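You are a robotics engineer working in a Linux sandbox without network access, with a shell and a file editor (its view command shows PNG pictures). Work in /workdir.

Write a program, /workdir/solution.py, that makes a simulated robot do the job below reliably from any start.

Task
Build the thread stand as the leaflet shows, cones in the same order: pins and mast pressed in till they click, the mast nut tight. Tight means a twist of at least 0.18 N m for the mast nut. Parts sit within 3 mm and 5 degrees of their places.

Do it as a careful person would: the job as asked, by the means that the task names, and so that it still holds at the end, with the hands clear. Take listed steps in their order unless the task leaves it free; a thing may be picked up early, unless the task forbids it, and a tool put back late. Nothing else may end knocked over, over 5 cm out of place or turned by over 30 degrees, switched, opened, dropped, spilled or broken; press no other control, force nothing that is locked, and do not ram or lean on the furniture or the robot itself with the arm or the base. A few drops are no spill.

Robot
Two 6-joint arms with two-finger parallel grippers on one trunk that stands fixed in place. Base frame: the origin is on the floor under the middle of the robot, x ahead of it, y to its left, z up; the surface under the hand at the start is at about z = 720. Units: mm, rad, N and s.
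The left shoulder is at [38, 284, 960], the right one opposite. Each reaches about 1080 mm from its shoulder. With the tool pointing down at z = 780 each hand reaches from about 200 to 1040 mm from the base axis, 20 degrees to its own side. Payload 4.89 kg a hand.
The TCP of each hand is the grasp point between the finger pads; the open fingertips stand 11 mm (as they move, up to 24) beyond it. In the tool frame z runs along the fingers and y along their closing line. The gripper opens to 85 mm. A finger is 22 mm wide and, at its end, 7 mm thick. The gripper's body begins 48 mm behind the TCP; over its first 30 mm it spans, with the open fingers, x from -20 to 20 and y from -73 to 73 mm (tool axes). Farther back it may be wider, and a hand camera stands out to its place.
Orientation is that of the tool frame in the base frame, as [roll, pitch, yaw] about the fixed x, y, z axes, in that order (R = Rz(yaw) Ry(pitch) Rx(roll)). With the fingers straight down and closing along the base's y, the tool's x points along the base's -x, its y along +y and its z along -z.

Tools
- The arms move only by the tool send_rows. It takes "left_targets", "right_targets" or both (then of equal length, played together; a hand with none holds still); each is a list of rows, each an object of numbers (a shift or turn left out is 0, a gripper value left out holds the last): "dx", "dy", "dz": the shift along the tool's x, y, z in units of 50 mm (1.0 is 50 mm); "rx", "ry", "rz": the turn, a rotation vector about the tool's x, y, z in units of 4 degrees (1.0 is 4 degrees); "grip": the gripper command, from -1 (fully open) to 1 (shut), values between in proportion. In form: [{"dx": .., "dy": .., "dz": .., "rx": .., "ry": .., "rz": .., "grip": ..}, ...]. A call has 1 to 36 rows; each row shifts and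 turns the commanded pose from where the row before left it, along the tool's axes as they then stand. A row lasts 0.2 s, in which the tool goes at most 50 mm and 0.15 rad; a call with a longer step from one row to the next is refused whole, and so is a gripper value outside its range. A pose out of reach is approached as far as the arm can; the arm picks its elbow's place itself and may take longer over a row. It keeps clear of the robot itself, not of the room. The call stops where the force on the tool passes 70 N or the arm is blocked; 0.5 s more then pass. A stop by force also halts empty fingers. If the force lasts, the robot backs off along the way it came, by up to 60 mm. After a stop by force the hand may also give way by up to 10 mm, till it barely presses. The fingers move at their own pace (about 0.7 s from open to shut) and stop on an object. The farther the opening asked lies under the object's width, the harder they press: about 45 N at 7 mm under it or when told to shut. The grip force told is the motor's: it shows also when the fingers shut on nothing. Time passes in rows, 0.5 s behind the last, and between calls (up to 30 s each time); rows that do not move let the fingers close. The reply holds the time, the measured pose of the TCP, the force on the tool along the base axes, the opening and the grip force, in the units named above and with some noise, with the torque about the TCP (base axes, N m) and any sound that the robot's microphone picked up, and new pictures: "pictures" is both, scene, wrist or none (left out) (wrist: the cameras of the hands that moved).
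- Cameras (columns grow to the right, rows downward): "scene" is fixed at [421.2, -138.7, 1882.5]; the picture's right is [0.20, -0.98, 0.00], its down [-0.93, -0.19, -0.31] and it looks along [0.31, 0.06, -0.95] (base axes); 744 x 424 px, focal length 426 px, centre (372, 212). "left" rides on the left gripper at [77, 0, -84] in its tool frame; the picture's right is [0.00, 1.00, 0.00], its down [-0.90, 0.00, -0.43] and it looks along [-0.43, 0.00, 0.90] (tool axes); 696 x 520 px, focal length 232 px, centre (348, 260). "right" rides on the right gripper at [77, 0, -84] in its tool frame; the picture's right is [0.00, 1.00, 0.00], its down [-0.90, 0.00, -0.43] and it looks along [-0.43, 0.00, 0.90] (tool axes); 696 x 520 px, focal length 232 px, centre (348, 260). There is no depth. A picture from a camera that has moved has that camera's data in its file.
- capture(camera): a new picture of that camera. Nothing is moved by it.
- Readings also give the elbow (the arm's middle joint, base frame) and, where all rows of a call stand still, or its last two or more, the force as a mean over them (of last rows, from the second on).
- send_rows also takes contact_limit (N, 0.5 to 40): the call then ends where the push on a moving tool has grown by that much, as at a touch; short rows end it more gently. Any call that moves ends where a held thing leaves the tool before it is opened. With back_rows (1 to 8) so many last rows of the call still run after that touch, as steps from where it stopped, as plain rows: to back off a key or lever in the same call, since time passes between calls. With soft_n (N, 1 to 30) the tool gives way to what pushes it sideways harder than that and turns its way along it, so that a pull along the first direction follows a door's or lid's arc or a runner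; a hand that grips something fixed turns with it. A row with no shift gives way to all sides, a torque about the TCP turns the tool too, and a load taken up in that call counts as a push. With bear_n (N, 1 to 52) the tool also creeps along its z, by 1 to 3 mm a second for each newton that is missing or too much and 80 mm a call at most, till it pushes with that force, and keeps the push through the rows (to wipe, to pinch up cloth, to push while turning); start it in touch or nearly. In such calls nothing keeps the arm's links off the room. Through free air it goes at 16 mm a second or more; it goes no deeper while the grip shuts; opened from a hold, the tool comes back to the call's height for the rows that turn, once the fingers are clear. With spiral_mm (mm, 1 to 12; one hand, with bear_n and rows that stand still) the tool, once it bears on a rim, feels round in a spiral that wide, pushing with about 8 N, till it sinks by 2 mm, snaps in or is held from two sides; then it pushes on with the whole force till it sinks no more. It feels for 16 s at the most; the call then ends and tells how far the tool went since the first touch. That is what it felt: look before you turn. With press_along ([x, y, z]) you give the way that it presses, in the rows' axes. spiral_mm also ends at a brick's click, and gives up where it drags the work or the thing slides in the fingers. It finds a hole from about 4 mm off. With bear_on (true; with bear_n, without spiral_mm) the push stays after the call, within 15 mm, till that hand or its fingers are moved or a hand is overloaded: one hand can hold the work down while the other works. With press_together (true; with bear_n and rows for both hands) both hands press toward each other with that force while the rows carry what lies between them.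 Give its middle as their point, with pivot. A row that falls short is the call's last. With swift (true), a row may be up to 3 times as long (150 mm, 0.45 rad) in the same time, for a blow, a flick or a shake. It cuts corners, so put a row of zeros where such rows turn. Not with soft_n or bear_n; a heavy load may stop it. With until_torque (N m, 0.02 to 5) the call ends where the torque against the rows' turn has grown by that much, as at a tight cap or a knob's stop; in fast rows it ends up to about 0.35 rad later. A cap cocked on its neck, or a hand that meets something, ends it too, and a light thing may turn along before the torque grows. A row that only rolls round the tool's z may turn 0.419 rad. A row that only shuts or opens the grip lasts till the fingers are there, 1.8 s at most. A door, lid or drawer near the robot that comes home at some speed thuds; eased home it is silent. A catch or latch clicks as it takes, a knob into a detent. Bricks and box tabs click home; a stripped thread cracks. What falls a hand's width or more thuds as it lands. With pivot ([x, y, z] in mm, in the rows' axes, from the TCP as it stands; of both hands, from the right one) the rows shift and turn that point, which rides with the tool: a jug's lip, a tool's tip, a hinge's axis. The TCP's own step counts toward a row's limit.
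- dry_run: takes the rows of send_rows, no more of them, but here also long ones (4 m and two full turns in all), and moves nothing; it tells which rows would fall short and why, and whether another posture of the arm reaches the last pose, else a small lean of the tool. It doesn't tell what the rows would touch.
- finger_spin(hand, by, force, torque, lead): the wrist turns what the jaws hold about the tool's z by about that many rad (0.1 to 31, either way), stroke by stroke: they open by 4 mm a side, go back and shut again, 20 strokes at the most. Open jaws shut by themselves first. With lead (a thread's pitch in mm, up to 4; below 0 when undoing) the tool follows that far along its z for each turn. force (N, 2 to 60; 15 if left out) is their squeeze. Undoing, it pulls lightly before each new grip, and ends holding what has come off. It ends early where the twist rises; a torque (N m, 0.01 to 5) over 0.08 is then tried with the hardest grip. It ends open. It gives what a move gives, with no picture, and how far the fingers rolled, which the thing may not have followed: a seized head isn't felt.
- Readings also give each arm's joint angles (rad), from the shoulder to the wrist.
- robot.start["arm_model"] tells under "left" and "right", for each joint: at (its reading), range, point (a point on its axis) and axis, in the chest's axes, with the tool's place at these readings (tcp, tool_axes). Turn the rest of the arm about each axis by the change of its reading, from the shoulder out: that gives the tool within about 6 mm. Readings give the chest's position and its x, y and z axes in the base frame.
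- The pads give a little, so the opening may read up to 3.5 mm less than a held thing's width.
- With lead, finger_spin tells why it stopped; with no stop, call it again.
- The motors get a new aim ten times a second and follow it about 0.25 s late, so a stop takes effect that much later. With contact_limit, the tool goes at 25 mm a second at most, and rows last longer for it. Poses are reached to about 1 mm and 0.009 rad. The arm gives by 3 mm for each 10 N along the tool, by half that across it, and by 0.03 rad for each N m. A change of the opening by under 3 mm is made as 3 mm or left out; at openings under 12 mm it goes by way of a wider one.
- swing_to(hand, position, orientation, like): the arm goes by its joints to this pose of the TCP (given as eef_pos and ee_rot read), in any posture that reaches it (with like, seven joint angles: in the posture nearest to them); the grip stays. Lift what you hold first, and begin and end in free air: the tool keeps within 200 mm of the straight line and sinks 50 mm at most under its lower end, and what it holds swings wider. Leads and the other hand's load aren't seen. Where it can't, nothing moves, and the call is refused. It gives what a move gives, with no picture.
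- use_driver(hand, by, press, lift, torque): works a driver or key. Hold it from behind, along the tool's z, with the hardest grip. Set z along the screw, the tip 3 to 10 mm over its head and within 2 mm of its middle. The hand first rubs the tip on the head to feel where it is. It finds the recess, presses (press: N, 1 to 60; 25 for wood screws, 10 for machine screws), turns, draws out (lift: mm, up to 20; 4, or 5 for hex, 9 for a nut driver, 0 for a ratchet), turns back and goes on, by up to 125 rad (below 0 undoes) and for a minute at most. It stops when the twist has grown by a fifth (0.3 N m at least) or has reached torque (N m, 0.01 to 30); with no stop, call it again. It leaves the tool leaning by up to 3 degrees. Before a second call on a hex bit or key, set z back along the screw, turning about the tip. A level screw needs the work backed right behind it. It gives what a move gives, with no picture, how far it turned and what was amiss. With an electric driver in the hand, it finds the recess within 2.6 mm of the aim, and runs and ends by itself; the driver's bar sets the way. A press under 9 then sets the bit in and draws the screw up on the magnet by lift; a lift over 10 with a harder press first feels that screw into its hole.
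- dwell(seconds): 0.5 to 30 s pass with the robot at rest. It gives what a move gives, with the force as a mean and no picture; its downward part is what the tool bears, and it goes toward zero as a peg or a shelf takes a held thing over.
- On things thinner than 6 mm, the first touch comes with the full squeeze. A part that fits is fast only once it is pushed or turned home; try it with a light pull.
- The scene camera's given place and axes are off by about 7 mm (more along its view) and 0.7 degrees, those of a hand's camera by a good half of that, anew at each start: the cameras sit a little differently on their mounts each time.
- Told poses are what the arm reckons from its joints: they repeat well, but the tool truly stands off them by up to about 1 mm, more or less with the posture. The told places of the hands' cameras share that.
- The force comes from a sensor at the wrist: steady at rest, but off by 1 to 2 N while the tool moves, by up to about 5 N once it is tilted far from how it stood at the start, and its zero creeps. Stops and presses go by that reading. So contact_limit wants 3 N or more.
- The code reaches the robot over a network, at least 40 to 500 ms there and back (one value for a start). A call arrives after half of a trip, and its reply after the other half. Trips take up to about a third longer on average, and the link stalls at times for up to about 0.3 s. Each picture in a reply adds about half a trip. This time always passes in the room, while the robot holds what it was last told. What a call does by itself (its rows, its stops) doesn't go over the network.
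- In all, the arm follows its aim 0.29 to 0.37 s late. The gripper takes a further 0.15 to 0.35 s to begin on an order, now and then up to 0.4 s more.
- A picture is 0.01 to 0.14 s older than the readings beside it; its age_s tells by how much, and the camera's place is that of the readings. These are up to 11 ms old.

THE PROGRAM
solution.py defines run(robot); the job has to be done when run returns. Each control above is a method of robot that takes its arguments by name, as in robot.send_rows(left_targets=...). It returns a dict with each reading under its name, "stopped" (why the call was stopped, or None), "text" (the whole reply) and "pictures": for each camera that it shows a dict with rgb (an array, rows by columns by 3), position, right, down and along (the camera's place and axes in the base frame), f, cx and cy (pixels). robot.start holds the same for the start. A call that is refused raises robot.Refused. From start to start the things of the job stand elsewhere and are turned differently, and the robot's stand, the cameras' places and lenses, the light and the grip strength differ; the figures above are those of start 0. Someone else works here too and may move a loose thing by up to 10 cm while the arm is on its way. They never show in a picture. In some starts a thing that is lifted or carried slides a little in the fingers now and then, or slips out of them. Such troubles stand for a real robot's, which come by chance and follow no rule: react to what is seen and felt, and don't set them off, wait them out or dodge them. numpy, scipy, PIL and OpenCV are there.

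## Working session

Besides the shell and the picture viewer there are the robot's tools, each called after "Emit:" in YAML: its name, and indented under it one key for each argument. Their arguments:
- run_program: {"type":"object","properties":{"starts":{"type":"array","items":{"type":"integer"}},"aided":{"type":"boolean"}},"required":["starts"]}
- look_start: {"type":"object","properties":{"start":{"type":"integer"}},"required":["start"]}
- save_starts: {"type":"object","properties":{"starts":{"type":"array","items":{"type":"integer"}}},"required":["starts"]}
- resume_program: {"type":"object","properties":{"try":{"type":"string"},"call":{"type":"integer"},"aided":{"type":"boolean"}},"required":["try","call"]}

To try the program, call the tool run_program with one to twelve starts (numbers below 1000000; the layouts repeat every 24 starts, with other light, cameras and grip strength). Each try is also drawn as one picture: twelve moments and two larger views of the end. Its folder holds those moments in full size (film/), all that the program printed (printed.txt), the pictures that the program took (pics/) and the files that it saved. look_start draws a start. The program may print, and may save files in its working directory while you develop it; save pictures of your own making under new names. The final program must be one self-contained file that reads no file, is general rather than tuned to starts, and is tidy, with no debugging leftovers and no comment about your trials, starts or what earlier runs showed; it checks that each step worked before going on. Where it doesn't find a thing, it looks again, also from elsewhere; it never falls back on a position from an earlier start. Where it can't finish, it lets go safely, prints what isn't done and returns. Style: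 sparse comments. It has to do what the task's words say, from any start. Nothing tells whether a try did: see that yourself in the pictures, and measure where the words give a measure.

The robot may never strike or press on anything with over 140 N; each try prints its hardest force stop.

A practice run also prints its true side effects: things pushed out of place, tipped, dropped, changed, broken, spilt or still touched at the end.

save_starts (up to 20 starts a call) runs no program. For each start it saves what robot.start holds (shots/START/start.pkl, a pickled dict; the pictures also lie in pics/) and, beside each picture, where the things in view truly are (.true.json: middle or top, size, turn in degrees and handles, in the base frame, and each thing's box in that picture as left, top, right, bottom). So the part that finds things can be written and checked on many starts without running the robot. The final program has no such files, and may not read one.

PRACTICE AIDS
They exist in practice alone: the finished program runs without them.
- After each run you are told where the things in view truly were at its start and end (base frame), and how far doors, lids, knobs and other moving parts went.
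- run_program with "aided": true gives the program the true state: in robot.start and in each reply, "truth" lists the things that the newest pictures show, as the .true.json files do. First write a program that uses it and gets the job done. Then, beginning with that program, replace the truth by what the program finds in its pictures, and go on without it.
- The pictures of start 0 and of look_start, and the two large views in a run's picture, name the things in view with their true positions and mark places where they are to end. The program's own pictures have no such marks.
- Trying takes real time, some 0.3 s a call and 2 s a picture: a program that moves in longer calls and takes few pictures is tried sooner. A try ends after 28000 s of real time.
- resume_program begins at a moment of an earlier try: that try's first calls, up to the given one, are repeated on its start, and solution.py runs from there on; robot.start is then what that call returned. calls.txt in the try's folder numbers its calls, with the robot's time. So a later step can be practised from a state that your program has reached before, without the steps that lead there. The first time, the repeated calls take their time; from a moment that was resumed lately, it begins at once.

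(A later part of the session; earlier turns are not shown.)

Emit:
run_program:
  starts: [25,26,27,28,29,30,31,32,33,34,35,36]
  aided: true

```text
start 25: the program ran to its end; ended at 97 s after 47 calls; force stops 0; side effects: none; picture: runs/012_start25/film.png
truly, at the start (base frame, mm): felt pad middle [640.0, -314.0, 741.0], turned 3.0 degrees; cone holder middle [856.0, -80.0, 740.0], turned 82.0 degrees; brown thread cone middle [993.0, 23.0, 778.0], turned -106.0 degrees; felt pad middle [645.0, -404.0, 741.0], turned 3.0 degrees; cone holder middle [613.0, 263.0, 740.0], turned 14.0 degrees; blue thread cone middle [710.0, 228.0, 778.0], turned 104.0 degrees; felt pad middle [726.0, -310.0, 741.0], turned 3.0 degrees; cone holder middle [799.0, 166.0, 740.0], turned -150.0 degrees; yellow thread cone middle [861.0, 297.0, 778.0], turned 160.0 degrees; felt pad middle [730.0, -400.0, 741.0], turned 3.0 degrees; cone holder middle [884.0, 68.0, 740.0], turned 70.0 degrees; white thread cone middle [1027.0, 200.0, 778.0], turned -14.0 degrees; thread guide middle [641.0, -64.0, 743.0], turned -82.0 degrees; spool pin middle [895.0, -278.0, 771.0], turned -6.0 degrees; spool pin middle [891.0, -322.0, 771.0], turned -6.0 degrees; spool pin middle [886.0, -367.0, 771.0], turned -6.0 degrees
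truly, at the end (base frame, mm): felt pad middle [640.0, -314.0, 741.0], turned 3.0 degrees; cone holder middle [856.0, -80.0, 740.0], turned 82.0 degrees; brown thread cone middle [993.0, 23.0, 778.0], turned -106.0 degrees; felt pad middle [645.0, -404.0, 741.0], turned 3.0 degrees; cone holder middle [613.0, 263.0, 740.0], turned 14.0 degrees; blue thread cone middle [710.0, 228.0, 778.0], turned 104.0 degrees; felt pad middle [726.0, -310.0, 741.0], turned 3.0 degrees; cone holder middle [799.0, 166.0, 740.0], turned -150.0 degrees; yellow thread cone middle [861.0, 297.0, 778.0], turned 160.0 degrees; felt pad middle [730.0, -400.0, 741.0], turned 3.0 degrees; cone holder middle [884.0, 68.0, 740.0], turned 70.0 degrees; white thread cone middle [1027.0, 200.0, 778.0], turned -14.0 degrees; thread guide middle [641.0, -64.0, 743.0], turned -82.0 degrees; spool pin middle [895.0, -278.0, 771.0], turned -6.0 degrees; spool pin middle [891.0, -322.0, 771.0], turned -6.0 degrees; spool pin middle [886.0, -367.0, 771.0], turned -6.0 degrees

start 26: the program ran to its end; ended at 75 s after 47 calls; force stops 0; side effects: none; picture: runs/012_start26/film.png
truly, at the start (base frame, mm): felt pad middle [706.0, -212.0, 741.0], turned 4.0 degrees; cone holder middle [627.0, 364.0, 740.0], turned -31.0 degrees; brown thread cone middle [1033.0, 125.0, 778.0], turned 158.0 degrees; felt pad middle [712.0, -301.0, 741.0], turned 4.0 degrees; cone holder middle [843.0, 317.0, 740.0], turned 119.0 degrees; blue thread cone middle [789.0, 478.0, 778.0], turned 82.0 degrees; felt pad middle [792.0, -206.0, 741.0], turned 4.0 degrees; cone holder middle [776.0, 348.0, 740.0], turned -7.0 degrees; yellow thread cone middle [1063.0, 410.0, 778.0], turned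 -124.0 degrees; felt pad middle [798.0, -295.0, 741.0], turned 4.0 degrees; cone holder middle [528.0, 389.0, 740.0], turned -154.0 degrees; white thread cone middle [992.0, 250.0, 778.0], turned 49.0 degrees; thread guide middle [703.0, 156.0, 743.0], turned -93.0 degrees; spool pin middle [935.0, -214.0, 771.0], turned -4.0 degrees; spool pin middle [931.0, -259.0, 771.0], turned -4.0 degrees; spool pin middle [928.0, -304.0, 771.0], turned -4.0 degrees
truly, at the end (base frame, mm): felt pad middle [706.0, -212.0, 741.0], turned 4.0 degrees; cone holder middle [627.0, 364.0, 740.0], turned -31.0 degrees; brown thread cone middle [1033.0, 125.0, 778.0], turned 158.0 degrees; felt pad middle [712.0, -301.0, 741.0], turned 4.0 degrees; cone holder middle [843.0, 317.0, 740.0], turned 119.0 degrees; blue thread cone middle [789.0, 478.0, 778.0], turned 82.0 degrees; felt pad middle [792.0, -206.0, 741.0], turned 4.0 degrees; cone holder middle [776.0, 348.0, 740.0], turned -7.0 degrees; yellow thread cone middle [1063.0, 410.0, 778.0], turned -124.0 degrees; felt pad middle [798.0, -295.0, 741.0], turned 4.0 degrees; cone holder middle [528.0, 389.0, 740.0], turned -154.0 degrees; white thread cone middle [992.0, 250.0, 778.0], turned 49.0 degrees; thread guide middle [703.0, 156.0, 743.0], turned -93.0 degrees; spool pin middle [935.0, -214.0, 771.0], turned -4.0 degrees; spool pin middle [931.0, -259.0, 771.0], turned -4.0 degrees; spool pin middle [928.0, -304.0, 771.0], turned -4.0 degrees

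start 27: the program ran to its end; ended at 77 s after 47 calls; force stops 0; side effects: none; picture: runs/012_start27/film.png
truly, at the start (base frame, mm): felt pad middle [702.0, -354.0, 741.0], turned -14.0 degrees; cone holder middle [665.0, 258.0, 740.0], turned 109.0 degrees; brown thread cone middle [994.0, 20.0, 778.0], turned 61.0 degrees; felt pad middle [680.0, -441.0, 741.0], turned -14.0 degrees; cone holder middle [600.0, -52.0, 740.0], turned 123.0 degrees; blue thread cone middle [753.0, 454.0, 778.0], turned 43.0 degrees; felt pad middle [786.0, -375.0, 741.0], turned -14.0 degrees; cone holder middle [838.0, 156.0, 740.0], turned 165.0 degrees; yellow thread cone middle [910.0, 376.0, 778.0], turned 128.0 degrees; felt pad middle [763.0, -462.0, 741.0], turned -14.0 degrees; cone holder middle [780.0, 281.0, 740.0], turned -152.0 degrees; white thread cone middle [986.0, 268.0, 778.0], turned 168.0 degrees; thread guide middle [699.0, -54.0, 743.0], turned -90.0 degrees; spool pin middle [938.0, -285.0, 771.0], turned -3.0 degrees; spool pin middle [935.0, -330.0, 771.0], turned -3.0 degrees; spool pin middle [933.0, -375.0, 771.0], turned -3.0 degrees
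truly, at the end (base frame, mm): felt pad middle [702.0, -354.0, 741.0], turned -14.0 degrees; cone holder middle [665.0, 258.0, 740.0], turned 109.0 degrees; brown thread cone middle [994.0, 20.0, 778.0], turned 61.0 degrees; felt pad middle [680.0, -441.0, 741.0], turned -14.0 degrees; cone holder middle [600.0, -52.0, 740.0], turned 123.0 degrees; blue thread cone middle [753.0, 454.0, 778.0], turned 43.0 degrees; felt pad middle [786.0, -375.0, 741.0], turned -14.0 degrees; cone holder middle [838.0, 156.0, 740.0], turned 165.0 degrees; yellow thread cone middle [910.0, 376.0, 778.0], turned 128.0 degrees; felt pad middle [763.0, -462.0, 741.0], turned -14.0 degrees; cone holder middle [780.0, 281.0, 740.0], turned -152.0 degrees; white thread cone middle [986.0, 268.0, 778.0], turned 168.0 degrees; thread guide middle [699.0, -54.0, 743.0], turned -90.0 degrees; spool pin middle [938.0, -285.0, 771.0], turned -3.0 degrees; spool pin middle [935.0, -330.0, 771.0], turned -3.0 degrees; spool pin middle [933.0, -375.0, 771.0], turned -3.0 degrees

start 28: the program ran to its end; ended at 90 s after 47 calls; force stops 0; side effects: none; picture: runs/012_start28/film.png
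truly, at the start (base frame, mm): felt pad middle [738.0, -220.0, 741.0], turned -4.0 degrees; cone holder middle [789.0, 347.0, 740.0], turned -59.0 degrees; brown thread cone middle [743.0, 459.0, 778.0], turned -106.0 degrees; felt pad middle [733.0, -309.0, 741.0], turned -4.0 degrees; cone holder middle [871.0, 251.0, 740.0], turned -103.0 degrees; blue thread cone middle [957.0, 204.0, 778.0], turned 114.0 degrees; felt pad middle [824.0, -225.0, 741.0], turned -4.0 degrees; cone holder middle [945.0, 123.0, 740.0], turned 173.0 degrees; yellow thread cone middle [978.0, 449.0, 778.0], turned -18.0 degrees; felt pad middle [818.0, -315.0, 741.0], turned -4.0 degrees; cone holder middle [1064.0, 284.0, 740.0], turned -149.0 degrees; white thread cone middle [849.0, 511.0, 778.0], turned 92.0 degrees; thread guide middle [661.0, -13.0, 743.0], turned -82.0 degrees; spool pin middle [941.0, -247.0, 771.0], turned -8.0 degrees; spool pin middle [935.0, -292.0, 771.0], turned -8.0 degrees; spool pin middle [929.0, -336.0, 771.0], turned -8.0 degrees
truly, at the end (base frame, mm): felt pad middle [738.0, -220.0, 741.0], turned -4.0 degrees; cone holder middle [789.0, 347.0, 740.0], turned -59.0 degrees; brown thread cone middle [743.0, 459.0, 778.0], turned -106.0 degrees; felt pad middle [733.0, -309.0, 741.0], turned -4.0 degrees; cone holder middle [871.0, 251.0, 740.0], turned -103.0 degrees; blue thread cone middle [957.0, 204.0, 778.0], turned 114.0 degrees; felt pad middle [824.0, -225.0, 741.0], turned -4.0 degrees; cone holder middle [945.0, 123.0, 740.0], turned 173.0 degrees; yellow thread cone middle [978.0, 449.0, 778.0], turned -18.0 degrees; felt pad middle [818.0, -315.0, 741.0], turned -4.0 degrees; cone holder middle [1064.0, 284.0, 740.0], turned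 -149.0 degrees; white thread cone middle [849.0, 511.0, 778.0], turned 92.0 degrees; thread guide middle [661.0, -13.0, 743.0], turned -82.0 degrees; spool pin middle [941.0, -247.0, 771.0], turned -8.0 degrees; spool pin middle [935.0, -292.0, 771.0], turned -8.0 degrees; spool pin middle [929.0, -336.0, 771.0], turned -8.0 degrees

start 29: the program ran to its end; ended at 81 s after 47 calls; force stops 0; side effects: none; picture: runs/012_start29/film.png
truly, at the start (base frame, mm): felt pad middle [704.0, -211.0, 741.0], turned -9.0 degrees; cone holder middle [960.0, 284.0, 740.0], turned -46.0 degrees; brown thread cone middle [985.0, 165.0, 778.0], turned 154.0 degrees; felt pad middle [690.0, -300.0, 741.0], turned -9.0 degrees; cone holder middle [889.0, 282.0, 740.0], turned 173.0 degrees; blue thread cone middle [894.0, 173.0, 778.0], turned -170.0 degrees; felt pad middle [789.0, -224.0, 741.0], turned -9.0 degrees; cone holder middle [929.0, 64.0, 740.0], turned -136.0 degrees; yellow thread cone middle [804.0, 442.0, 778.0], turned -49.0 degrees; felt pad middle [775.0, -313.0, 741.0], turned -9.0 degrees; cone holder middle [556.0, 223.0, 740.0], turned -120.0 degrees; white thread cone middle [688.0, 278.0, 778.0], turned -173.0 degrees; thread guide middle [677.0, -6.0, 743.0], turned -78.0 degrees; spool pin middle [918.0, -259.0, 771.0], turned 2.0 degrees; spool pin middle [919.0, -304.0, 771.0], turned 2.0 degrees; spool pin middle [921.0, -349.0, 771.0], turned 2.0 degrees
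truly, at the end (base frame, mm): felt pad middle [704.0, -211.0, 741.0], turned -9.0 degrees; cone holder middle [960.0, 284.0, 740.0], turned -46.0 degrees; brown thread cone middle [985.0, 165.0, 778.0], turned 154.0 degrees; felt pad middle [690.0, -300.0, 741.0], turned -9.0 degrees; cone holder middle [889.0, 282.0, 740.0], turned 173.0 degrees; blue thread cone middle [894.0, 173.0, 778.0], turned -170.0 degrees; felt pad middle [789.0, -224.0, 741.0], turned -9.0 degrees; cone holder middle [929.0, 64.0, 740.0], turned -136.0 degrees; yellow thread cone middle [804.0, 442.0, 778.0], turned -49.0 degrees; felt pad middle [775.0, -313.0, 741.0], turned -9.0 degrees; cone holder middle [556.0, 223.0, 740.0], turned -120.0 degrees; white thread cone middle [688.0, 278.0, 778.0], turned -173.0 degrees; thread guide middle [677.0, -6.0, 743.0], turned -78.0 degrees; spool pin middle [918.0, -259.0, 771.0], turned 2.0 degrees; spool pin middle [919.0, -304.0, 771.0], turned 2.0 degrees; spool pin middle [921.0, -349.0, 771.0], turned 2.0 degrees

start 30: the program ran to its end; ended at 79 s after 47 calls; force stops 0; side effects: none; picture: runs/012_start30/film.png
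truly, at the start (base frame, mm): felt pad middle [676.0, -348.0, 741.0], turned 23.0 degrees; cone holder middle [511.0, 306.0, 740.0], turned -24.0 degrees; brown thread cone middle [785.0, 311.0, 778.0], turned 68.0 degrees; felt pad middle [711.0, -431.0, 741.0], turned 23.0 degrees; cone holder middle [703.0, 412.0, 740.0], turned -28.0 degrees; blue thread cone middle [644.0, 226.0, 778.0], turned -58.0 degrees; felt pad middle [756.0, -315.0, 741.0], turned 23.0 degrees; cone holder middle [734.0, 209.0, 740.0], turned -100.0 degrees; yellow thread cone middle [1000.0, 485.0, 778.0], turned 167.0 degrees; felt pad middle [791.0, -398.0, 741.0], turned 23.0 degrees; cone holder middle [871.0, 169.0, 740.0], turned -88.0 degrees; white thread cone middle [939.0, 60.0, 778.0], turned 163.0 degrees; thread guide middle [615.0, -61.0, 743.0], turned -107.0 degrees; spool pin middle [898.0, -269.0, 771.0], turned -3.0 degrees; spool pin middle [896.0, -314.0, 771.0], turned -3.0 degrees; spool pin middle [893.0, -359.0, 771.0], turned -3.0 degrees
truly, at the end (base frame, mm): felt pad middle [676.0, -348.0, 741.0], turned 23.0 degrees; cone holder middle [511.0, 306.0, 740.0], turned -24.0 degrees; brown thread cone middle [785.0, 311.0, 778.0], turned 68.0 degrees; felt pad middle [711.0, -431.0, 741.0], turned 23.0 degrees; cone holder middle [703.0, 412.0, 740.0], turned -28.0 degrees; blue thread cone middle [644.0, 226.0, 778.0], turned -58.0 degrees; felt pad middle [756.0, -315.0, 741.0], turned 23.0 degrees; cone holder middle [734.0, 209.0, 740.0], turned -100.0 degrees; yellow thread cone middle [1000.0, 485.0, 778.0], turned 167.0 degrees; felt pad middle [791.0, -398.0, 741.0], turned 23.0 degrees; cone holder middle [871.0, 169.0, 740.0], turned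 -88.0 degrees; white thread cone middle [939.0, 60.0, 778.0], turned 163.0 degrees; thread guide middle [615.0, -61.0, 743.0], turned -107.0 degrees; spool pin middle [898.0, -269.0, 771.0], turned -3.0 degrees; spool pin middle [896.0, -314.0, 771.0], turned -3.0 degrees; spool pin middle [893.0, -359.0, 771.0], turned -3.0 degrees

start 31: the program ran to its end; ended at 88 s after 47 calls; force stops 0; side effects: none; picture: runs/012_start31/film.png
truly, at the start (base frame, mm): felt pad middle [614.0, -177.0, 741.0], turned -9.0 degrees; cone holder middle [603.0, 281.0, 740.0], turned -7.0 degrees; brown thread cone middle [1004.0, 247.0, 778.0], turned -166.0 degrees; felt pad middle [601.0, -266.0, 741.0], turned -9.0 degrees; cone holder middle [682.0, 477.0, 740.0], turned -138.0 degrees; blue thread cone middle [655.0, 357.0, 778.0], turned -100.0 degrees; felt pad middle [699.0, -190.0, 741.0], turned -9.0 degrees; cone holder middle [947.0, 63.0, 740.0], turned -107.0 degrees; yellow thread cone middle [806.0, 568.0, 778.0], turned 147.0 degrees; felt pad middle [686.0, -279.0, 741.0], turned -9.0 degrees; cone holder middle [892.0, 175.0, 740.0], turned -110.0 degrees; white thread cone middle [782.0, 350.0, 778.0], turned -35.0 degrees; thread guide middle [614.0, 69.0, 743.0], turned -93.0 degrees; spool pin middle [895.0, -129.0, 771.0], turned -6.0 degrees; spool pin middle [890.0, -174.0, 771.0], turned -6.0 degrees; spool pin middle [885.0, -218.0, 771.0], turned -6.0 degrees
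truly, at the end (base frame, mm): felt pad middle [614.0, -177.0, 741.0], turned -9.0 degrees; cone holder middle [603.0, 281.0, 740.0], turned -7.0 degrees; brown thread cone middle [1004.0, 247.0, 778.0], turned -166.0 degrees; felt pad middle [601.0, -266.0, 741.0], turned -9.0 degrees; cone holder middle [682.0, 477.0, 740.0], turned -138.0 degrees; blue thread cone middle [655.0, 357.0, 778.0], turned -100.0 degrees; felt pad middle [699.0, -190.0, 741.0], turned -9.0 degrees; cone holder middle [947.0, 63.0, 740.0], turned -107.0 degrees; yellow thread cone middle [806.0, 568.0, 778.0], turned 147.0 degrees; felt pad middle [686.0, -279.0, 741.0], turned -9.0 degrees; cone holder middle [892.0, 175.0, 740.0], turned -110.0 degrees; white thread cone middle [782.0, 350.0, 778.0], turned -35.0 degrees; thread guide middle [614.0, 69.0, 743.0], turned -93.0 degrees; spool pin middle [895.0, -129.0, 771.0], turned -6.0 degrees; spool pin middle [890.0, -174.0, 771.0], turned -6.0 degrees; spool pin middle [885.0, -218.0, 771.0], turned -6.0 degrees

start 32: the program ran to its end; ended at 86 s after 47 calls; force stops 0; side effects: none; picture: runs/012_start32/film.png
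truly, at the start (base frame, mm): felt pad middle [707.0, -333.0, 741.0], turned -1.0 degrees; cone holder middle [1020.0, 115.0, 740.0], turned 177.0 degrees; brown thread cone middle [888.0, -34.0, 778.0], turned 145.0 degrees; felt pad middle [706.0, -423.0, 741.0], turned -1.0 degrees; cone holder middle [846.0, 71.0, 740.0], turned -180.0 degrees; blue thread cone middle [766.0, 163.0, 778.0], turned 10.0 degrees; felt pad middle [793.0, -334.0, 741.0], turned -1.0 degrees; cone holder middle [912.0, 166.0, 740.0], turned -44.0 degrees; yellow thread cone middle [835.0, 422.0, 778.0], turned -92.0 degrees; felt pad middle [792.0, -424.0, 741.0], turned -1.0 degrees; cone holder middle [729.0, 318.0, 740.0], turned 159.0 degrees; white thread cone middle [838.0, 259.0, 778.0], turned 26.0 degrees; thread guide middle [632.0, -93.0, 743.0], turned -74.0 degrees; spool pin middle [880.0, -266.0, 771.0], turned -1.0 degrees; spool pin middle [879.0, -311.0, 771.0], turned -1.0 degrees; spool pin middle [879.0, -356.0, 771.0], turned -1.0 degrees
truly, at the end (base frame, mm): felt pad middle [707.0, -333.0, 741.0], turned -1.0 degrees; cone holder middle [1020.0, 115.0, 740.0], turned 177.0 degrees; brown thread cone middle [888.0, -34.0, 778.0], turned 145.0 degrees; felt pad middle [706.0, -423.0, 741.0], turned -1.0 degrees; cone holder middle [846.0, 71.0, 740.0], turned -180.0 degrees; blue thread cone middle [766.0, 163.0, 778.0], turned 10.0 degrees; felt pad middle [793.0, -334.0, 741.0], turned -1.0 degrees; cone holder middle [912.0, 166.0, 740.0], turned -44.0 degrees; felt pad middle [792.0, -424.0, 741.0], turned -1.0 degrees; cone holder middle [729.0, 318.0, 740.0], turned 159.0 degrees; white thread cone middle [838.0, 259.0, 778.0], turned 26.0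 degrees; thread guide middle [632.0, -93.0, 743.0], turned -74.0 degrees; spool pin middle [880.0, -266.0, 771.0], turned -1.0 degrees; spool pin middle [879.0, -311.0, 771.0], turned -1.0 degrees; spool pin middle [879.0, -356.0, 771.0], turned -1.0 degrees; spool pin middle [878.0, -401.0, 771.0], turned -1.0 degrees

start 33: the program ran to its end; ended at 77 s after 47 calls; force stops 0; side effects: none; picture: runs/012_start33/film.png
truly, at the start (base frame, mm): felt pad middle [600.0, -201.0, 741.0], turned -13.0 degrees; cone holder middle [528.0, 339.0, 740.0], turned 90.0 degrees; brown thread cone middle [971.0, 130.0, 778.0], turned -28.0 degrees; felt pad middle [579.0, -289.0, 741.0], turned -13.0 degrees; cone holder middle [850.0, 478.0, 740.0], turned -135.0 degrees; blue thread cone middle [855.0, 178.0, 778.0], turned 86.0 degrees; felt pad middle [684.0, -221.0, 741.0], turned -13.0 degrees; cone holder middle [1046.0, 477.0, 740.0], turned -2.0 degrees; yellow thread cone middle [1069.0, 164.0, 778.0], turned -153.0 degrees; felt pad middle [663.0, -309.0, 741.0], turned -13.0 degrees; cone holder middle [920.0, 330.0, 740.0], turned -176.0 degrees; white thread cone middle [774.0, 359.0, 778.0], turned -36.0 degrees; thread guide middle [605.0, 40.0, 743.0], turned -87.0 degrees; spool pin middle [870.0, -196.0, 771.0], turned 3.0 degrees; spool pin middle [872.0, -241.0, 771.0], turned 3.0 degrees; spool pin middle [874.0, -286.0, 771.0], turned 3.0 degrees
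truly, at the end (base frame, mm): felt pad middle [600.0, -201.0, 741.0], turned -13.0 degrees; cone holder middle [528.0, 339.0, 740.0], turned 90.0 degrees; brown thread cone middle [971.0, 130.0, 778.0], turned -28.0 degrees; felt pad middle [579.0, -289.0, 741.0], turned -13.0 degrees; cone holder middle [850.0, 478.0, 740.0], turned -135.0 degrees; blue thread cone middle [855.0, 178.0, 778.0], turned 86.0 degrees; felt pad middle [684.0, -221.0, 741.0], turned -13.0 degrees; cone holder middle [1046.0, 477.0, 740.0], turned -2.0 degrees; yellow thread cone middle [1069.0, 164.0, 778.0], turned -153.0 degrees; felt pad middle [663.0, -309.0, 741.0], turned -13.0 degrees; cone holder middle [920.0, 330.0, 740.0], turned -176.0 degrees; white thread cone middle [774.0, 359.0, 778.0], turned -36.0 degrees; thread guide middle [605.0, 40.0, 743.0], turned -87.0 degrees; spool pin middle [870.0, -196.0, 771.0], turned 3.0 degrees; spool pin middle [872.0, -241.0, 771.0], turned 3.0 degrees; spool pin middle [874.0, -286.0, 771.0], turned 3.0 degrees

start 34: the program ran to its end; ended at 82 s after 47 calls; force stops 0; side effects: none; picture: runs/012_start34/film.png
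truly, at the start (base frame, mm): felt pad middle [660.0, -360.0, 741.0], turned 9.0 degrees; cone holder middle [858.0, 30.0, 740.0], turned 23.0 degrees; brown thread cone middle [917.0, 218.0, 778.0], turned -127.0 degrees; felt pad middle [674.0, -449.0, 741.0], turned 9.0 degrees; cone holder middle [722.0, 193.0, 740.0], turned 124.0 degrees; blue thread cone middle [879.0, -127.0, 778.0], turned -92.0 degrees; felt pad middle [745.0, -347.0, 741.0], turned 9.0 degrees; cone holder middle [950.0, 42.0, 740.0], turned -73.0 degrees; yellow thread cone middle [843.0, 411.0, 778.0], turned -58.0 degrees; felt pad middle [759.0, -436.0, 741.0], turned 9.0 degrees; cone holder middle [617.0, 252.0, 740.0], turned -142.0 degrees; white thread cone middle [731.0, 312.0, 778.0], turned -167.0 degrees; thread guide middle [617.0, -49.0, 743.0], turned -73.0 degrees; spool pin middle [898.0, -254.0, 771.0], turned -3.0 degrees; spool pin middle [895.0, -298.0, 771.0], turned -3.0 degrees; spool pin middle [893.0, -343.0, 771.0], turned -3.0 degrees
truly, at the end (base frame, mm): felt pad middle [660.0, -360.0, 741.0], turned 9.0 degrees; cone holder middle [858.0, 30.0, 740.0], turned 23.0 degrees; brown thread cone middle [917.0, 218.0, 778.0], turned -127.0 degrees; felt pad middle [674.0, -449.0, 741.0], turned 9.0 degrees; cone holder middle [722.0, 193.0, 740.0], turned 124.0 degrees; blue thread cone middle [879.0, -127.0, 778.0], turned -92.0 degrees; felt pad middle [745.0, -347.0, 741.0], turned 9.0 degrees; cone holder middle [950.0, 42.0, 740.0], turned -73.0 degrees; yellow thread cone middle [843.0, 411.0, 778.0], turned -58.0 degrees; felt pad middle [759.0, -436.0, 741.0], turned 9.0 degrees; cone holder middle [617.0, 252.0, 740.0], turned -142.0 degrees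; white thread cone middle [731.0, 312.0, 778.0], turned -167.0 degrees; thread guide middle [617.0, -49.0, 743.0], turned -73.0 degrees; spool pin middle [898.0, -254.0, 771.0], turned -3.0 degrees; spool pin middle [895.0, -298.0, 771.0], turned -3.0 degrees; spool pin middle [893.0, -343.0, 771.0], turned -3.0 degrees

start 35: the program ran to its end; ended at 86 s after 47 calls; force stops 0; side effects: none; picture: runs/012_start35/film.png
truly, at the start (base frame, mm): felt pad middle [692.0, -339.0, 741.0], turned 29.0 degrees; cone holder middle [659.0, 107.0, 740.0], turned -177.0 degrees; brown thread cone middle [1074.0, 331.0, 778.0], turned 43.0 degrees; felt pad middle [735.0, -418.0, 741.0], turned 29.0 degrees; cone holder middle [584.0, 149.0, 740.0], turned 87.0 degrees; blue thread cone middle [828.0, 304.0, 778.0], turned 126.0 degrees; felt pad middle [767.0, -298.0, 741.0], turned 29.0 degrees; cone holder middle [771.0, 389.0, 740.0], turned 86.0 degrees; yellow thread cone middle [1019.0, 478.0, 778.0], turned 148.0 degrees; felt pad middle [810.0, -377.0, 741.0], turned 29.0 degrees; cone holder middle [683.0, 217.0, 740.0], turned 124.0 degrees; white thread cone middle [953.0, 155.0, 778.0], turned 114.0 degrees; thread guide middle [664.0, -87.0, 743.0], turned -72.0 degrees; spool pin middle [922.0, -228.0, 771.0], turned 6.0 degrees; spool pin middle [926.0, -272.0, 771.0], turned 6.0 degrees; spool pin middle [931.0, -317.0, 771.0], turned 6.0 degrees
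truly, at the end (base frame, mm): felt pad middle [692.0, -339.0, 741.0], turned 29.0 degrees; cone holder middle [659.0, 107.0, 740.0], turned -177.0 degrees; brown thread cone middle [1074.0, 331.0, 778.0], turned 43.0 degrees; felt pad middle [735.0, -418.0, 741.0], turned 29.0 degrees; cone holder middle [584.0, 149.0, 740.0], turned 87.0 degrees; blue thread cone middle [828.0, 304.0, 778.0], turned 126.0 degrees; felt pad middle [767.0, -298.0, 741.0], turned 29.0 degrees; cone holder middle [771.0, 389.0, 740.0], turned 86.0 degrees; yellow thread cone middle [1019.0, 478.0, 778.0], turned 148.0 degrees; felt pad middle [810.0, -377.0, 741.0], turned 29.0 degrees; cone holder middle [683.0, 217.0, 740.0], turned 124.0 degrees; white thread cone middle [953.0, 155.0, 778.0], turned 114.0 degrees; thread guide middle [664.0, -87.0, 743.0], turned -72.0 degrees; spool pin middle [922.0, -228.0, 771.0], turned 6.0 degrees; spool pin middle [926.0, -272.0, 771.0], turned 6.0 degrees; spool pin middle [931.0, -317.0, 771.0], turned 6.0 degrees

start 36: the program ran to its end; ended at 90 s after 47 calls; force stops 0; side effects: none; picture: runs/012_start36/film.png
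truly, at the start (base frame, mm): felt pad middle [600.0, -401.0, 741.0], turned -13.0 degrees; cone holder middle [506.0, -100.0, 740.0], turned 71.0 degrees; brown thread cone middle [936.0, 352.0, 778.0], turned 39.0 degrees; felt pad middle [579.0, -489.0, 741.0], turned -13.0 degrees; cone holder middle [552.0, 288.0, 740.0], turned 103.0 degrees; blue thread cone middle [924.0, 50.0, 778.0], turned -127.0 degrees; felt pad middle [684.0, -421.0, 741.0], turned -13.0 degrees; cone holder middle [862.0, -104.0, 740.0], turned -13.0 degrees; yellow thread cone middle [738.0, 97.0, 778.0], turned 177.0 degrees; felt pad middle [663.0, -509.0, 741.0], turned -13.0 degrees; cone holder middle [702.0, 383.0, 740.0], turned -49.0 degrees; white thread cone middle [862.0, 198.0, 778.0], turned -6.0 degrees; thread guide middle [595.0, -53.0, 743.0], turned -97.0 degrees; spool pin middle [839.0, -343.0, 771.0], turned -5.0 degrees; spool pin middle [835.0, -388.0, 771.0], turned -5.0 degrees; spool pin middle [831.0, -433.0, 771.0], turned -5.0 degrees
truly, at the end (base frame, mm): felt pad middle [600.0, -401.0, 741.0], turned -13.0 degrees; cone holder middle [506.0, -100.0, 740.0], turned 71.0 degrees; brown thread cone middle [936.0, 352.0, 778.0], turned 39.0 degrees; felt pad middle [579.0, -489.0, 741.0], turned -13.0 degrees; cone holder middle [552.0, 288.0, 740.0], turned 103.0 degrees; blue thread cone middle [924.0, 50.0, 778.0], turned -127.0 degrees; felt pad middle [684.0, -421.0, 741.0], turned -13.0 degrees; cone holder middle [862.0, -104.0, 740.0], turned -13.0 degrees; yellow thread cone middle [738.0, 97.0, 778.0], turned 177.0 degrees; felt pad middle [663.0, -509.0, 741.0], turned -13.0 degrees; cone holder middle [702.0, 383.0, 740.0], turned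 -49.0 degrees; white thread cone middle [862.0, 198.0, 778.0], turned -6.0 degrees; thread guide middle [595.0, -53.0, 743.0], turned -97.0 degrees; spool pin middle [839.0, -343.0, 771.0], turned -5.0 degrees; spool pin middle [835.0, -388.0, 771.0], turned -5.0 degrees; spool pin middle [831.0, -433.0, 771.0], turned -5.0 degrees
```

```bash
ls /workdir/runs
```

```text
002_start1
004_start0
005_start0
006_start0
007_start0
008_start0
009_start0
010_start0
011_start24
012_start25
012_start26
012_start27
012_start28
012_start29
012_start30
012_start31
012_start32
012_start33
012_start34
012_start35
012_start36
```

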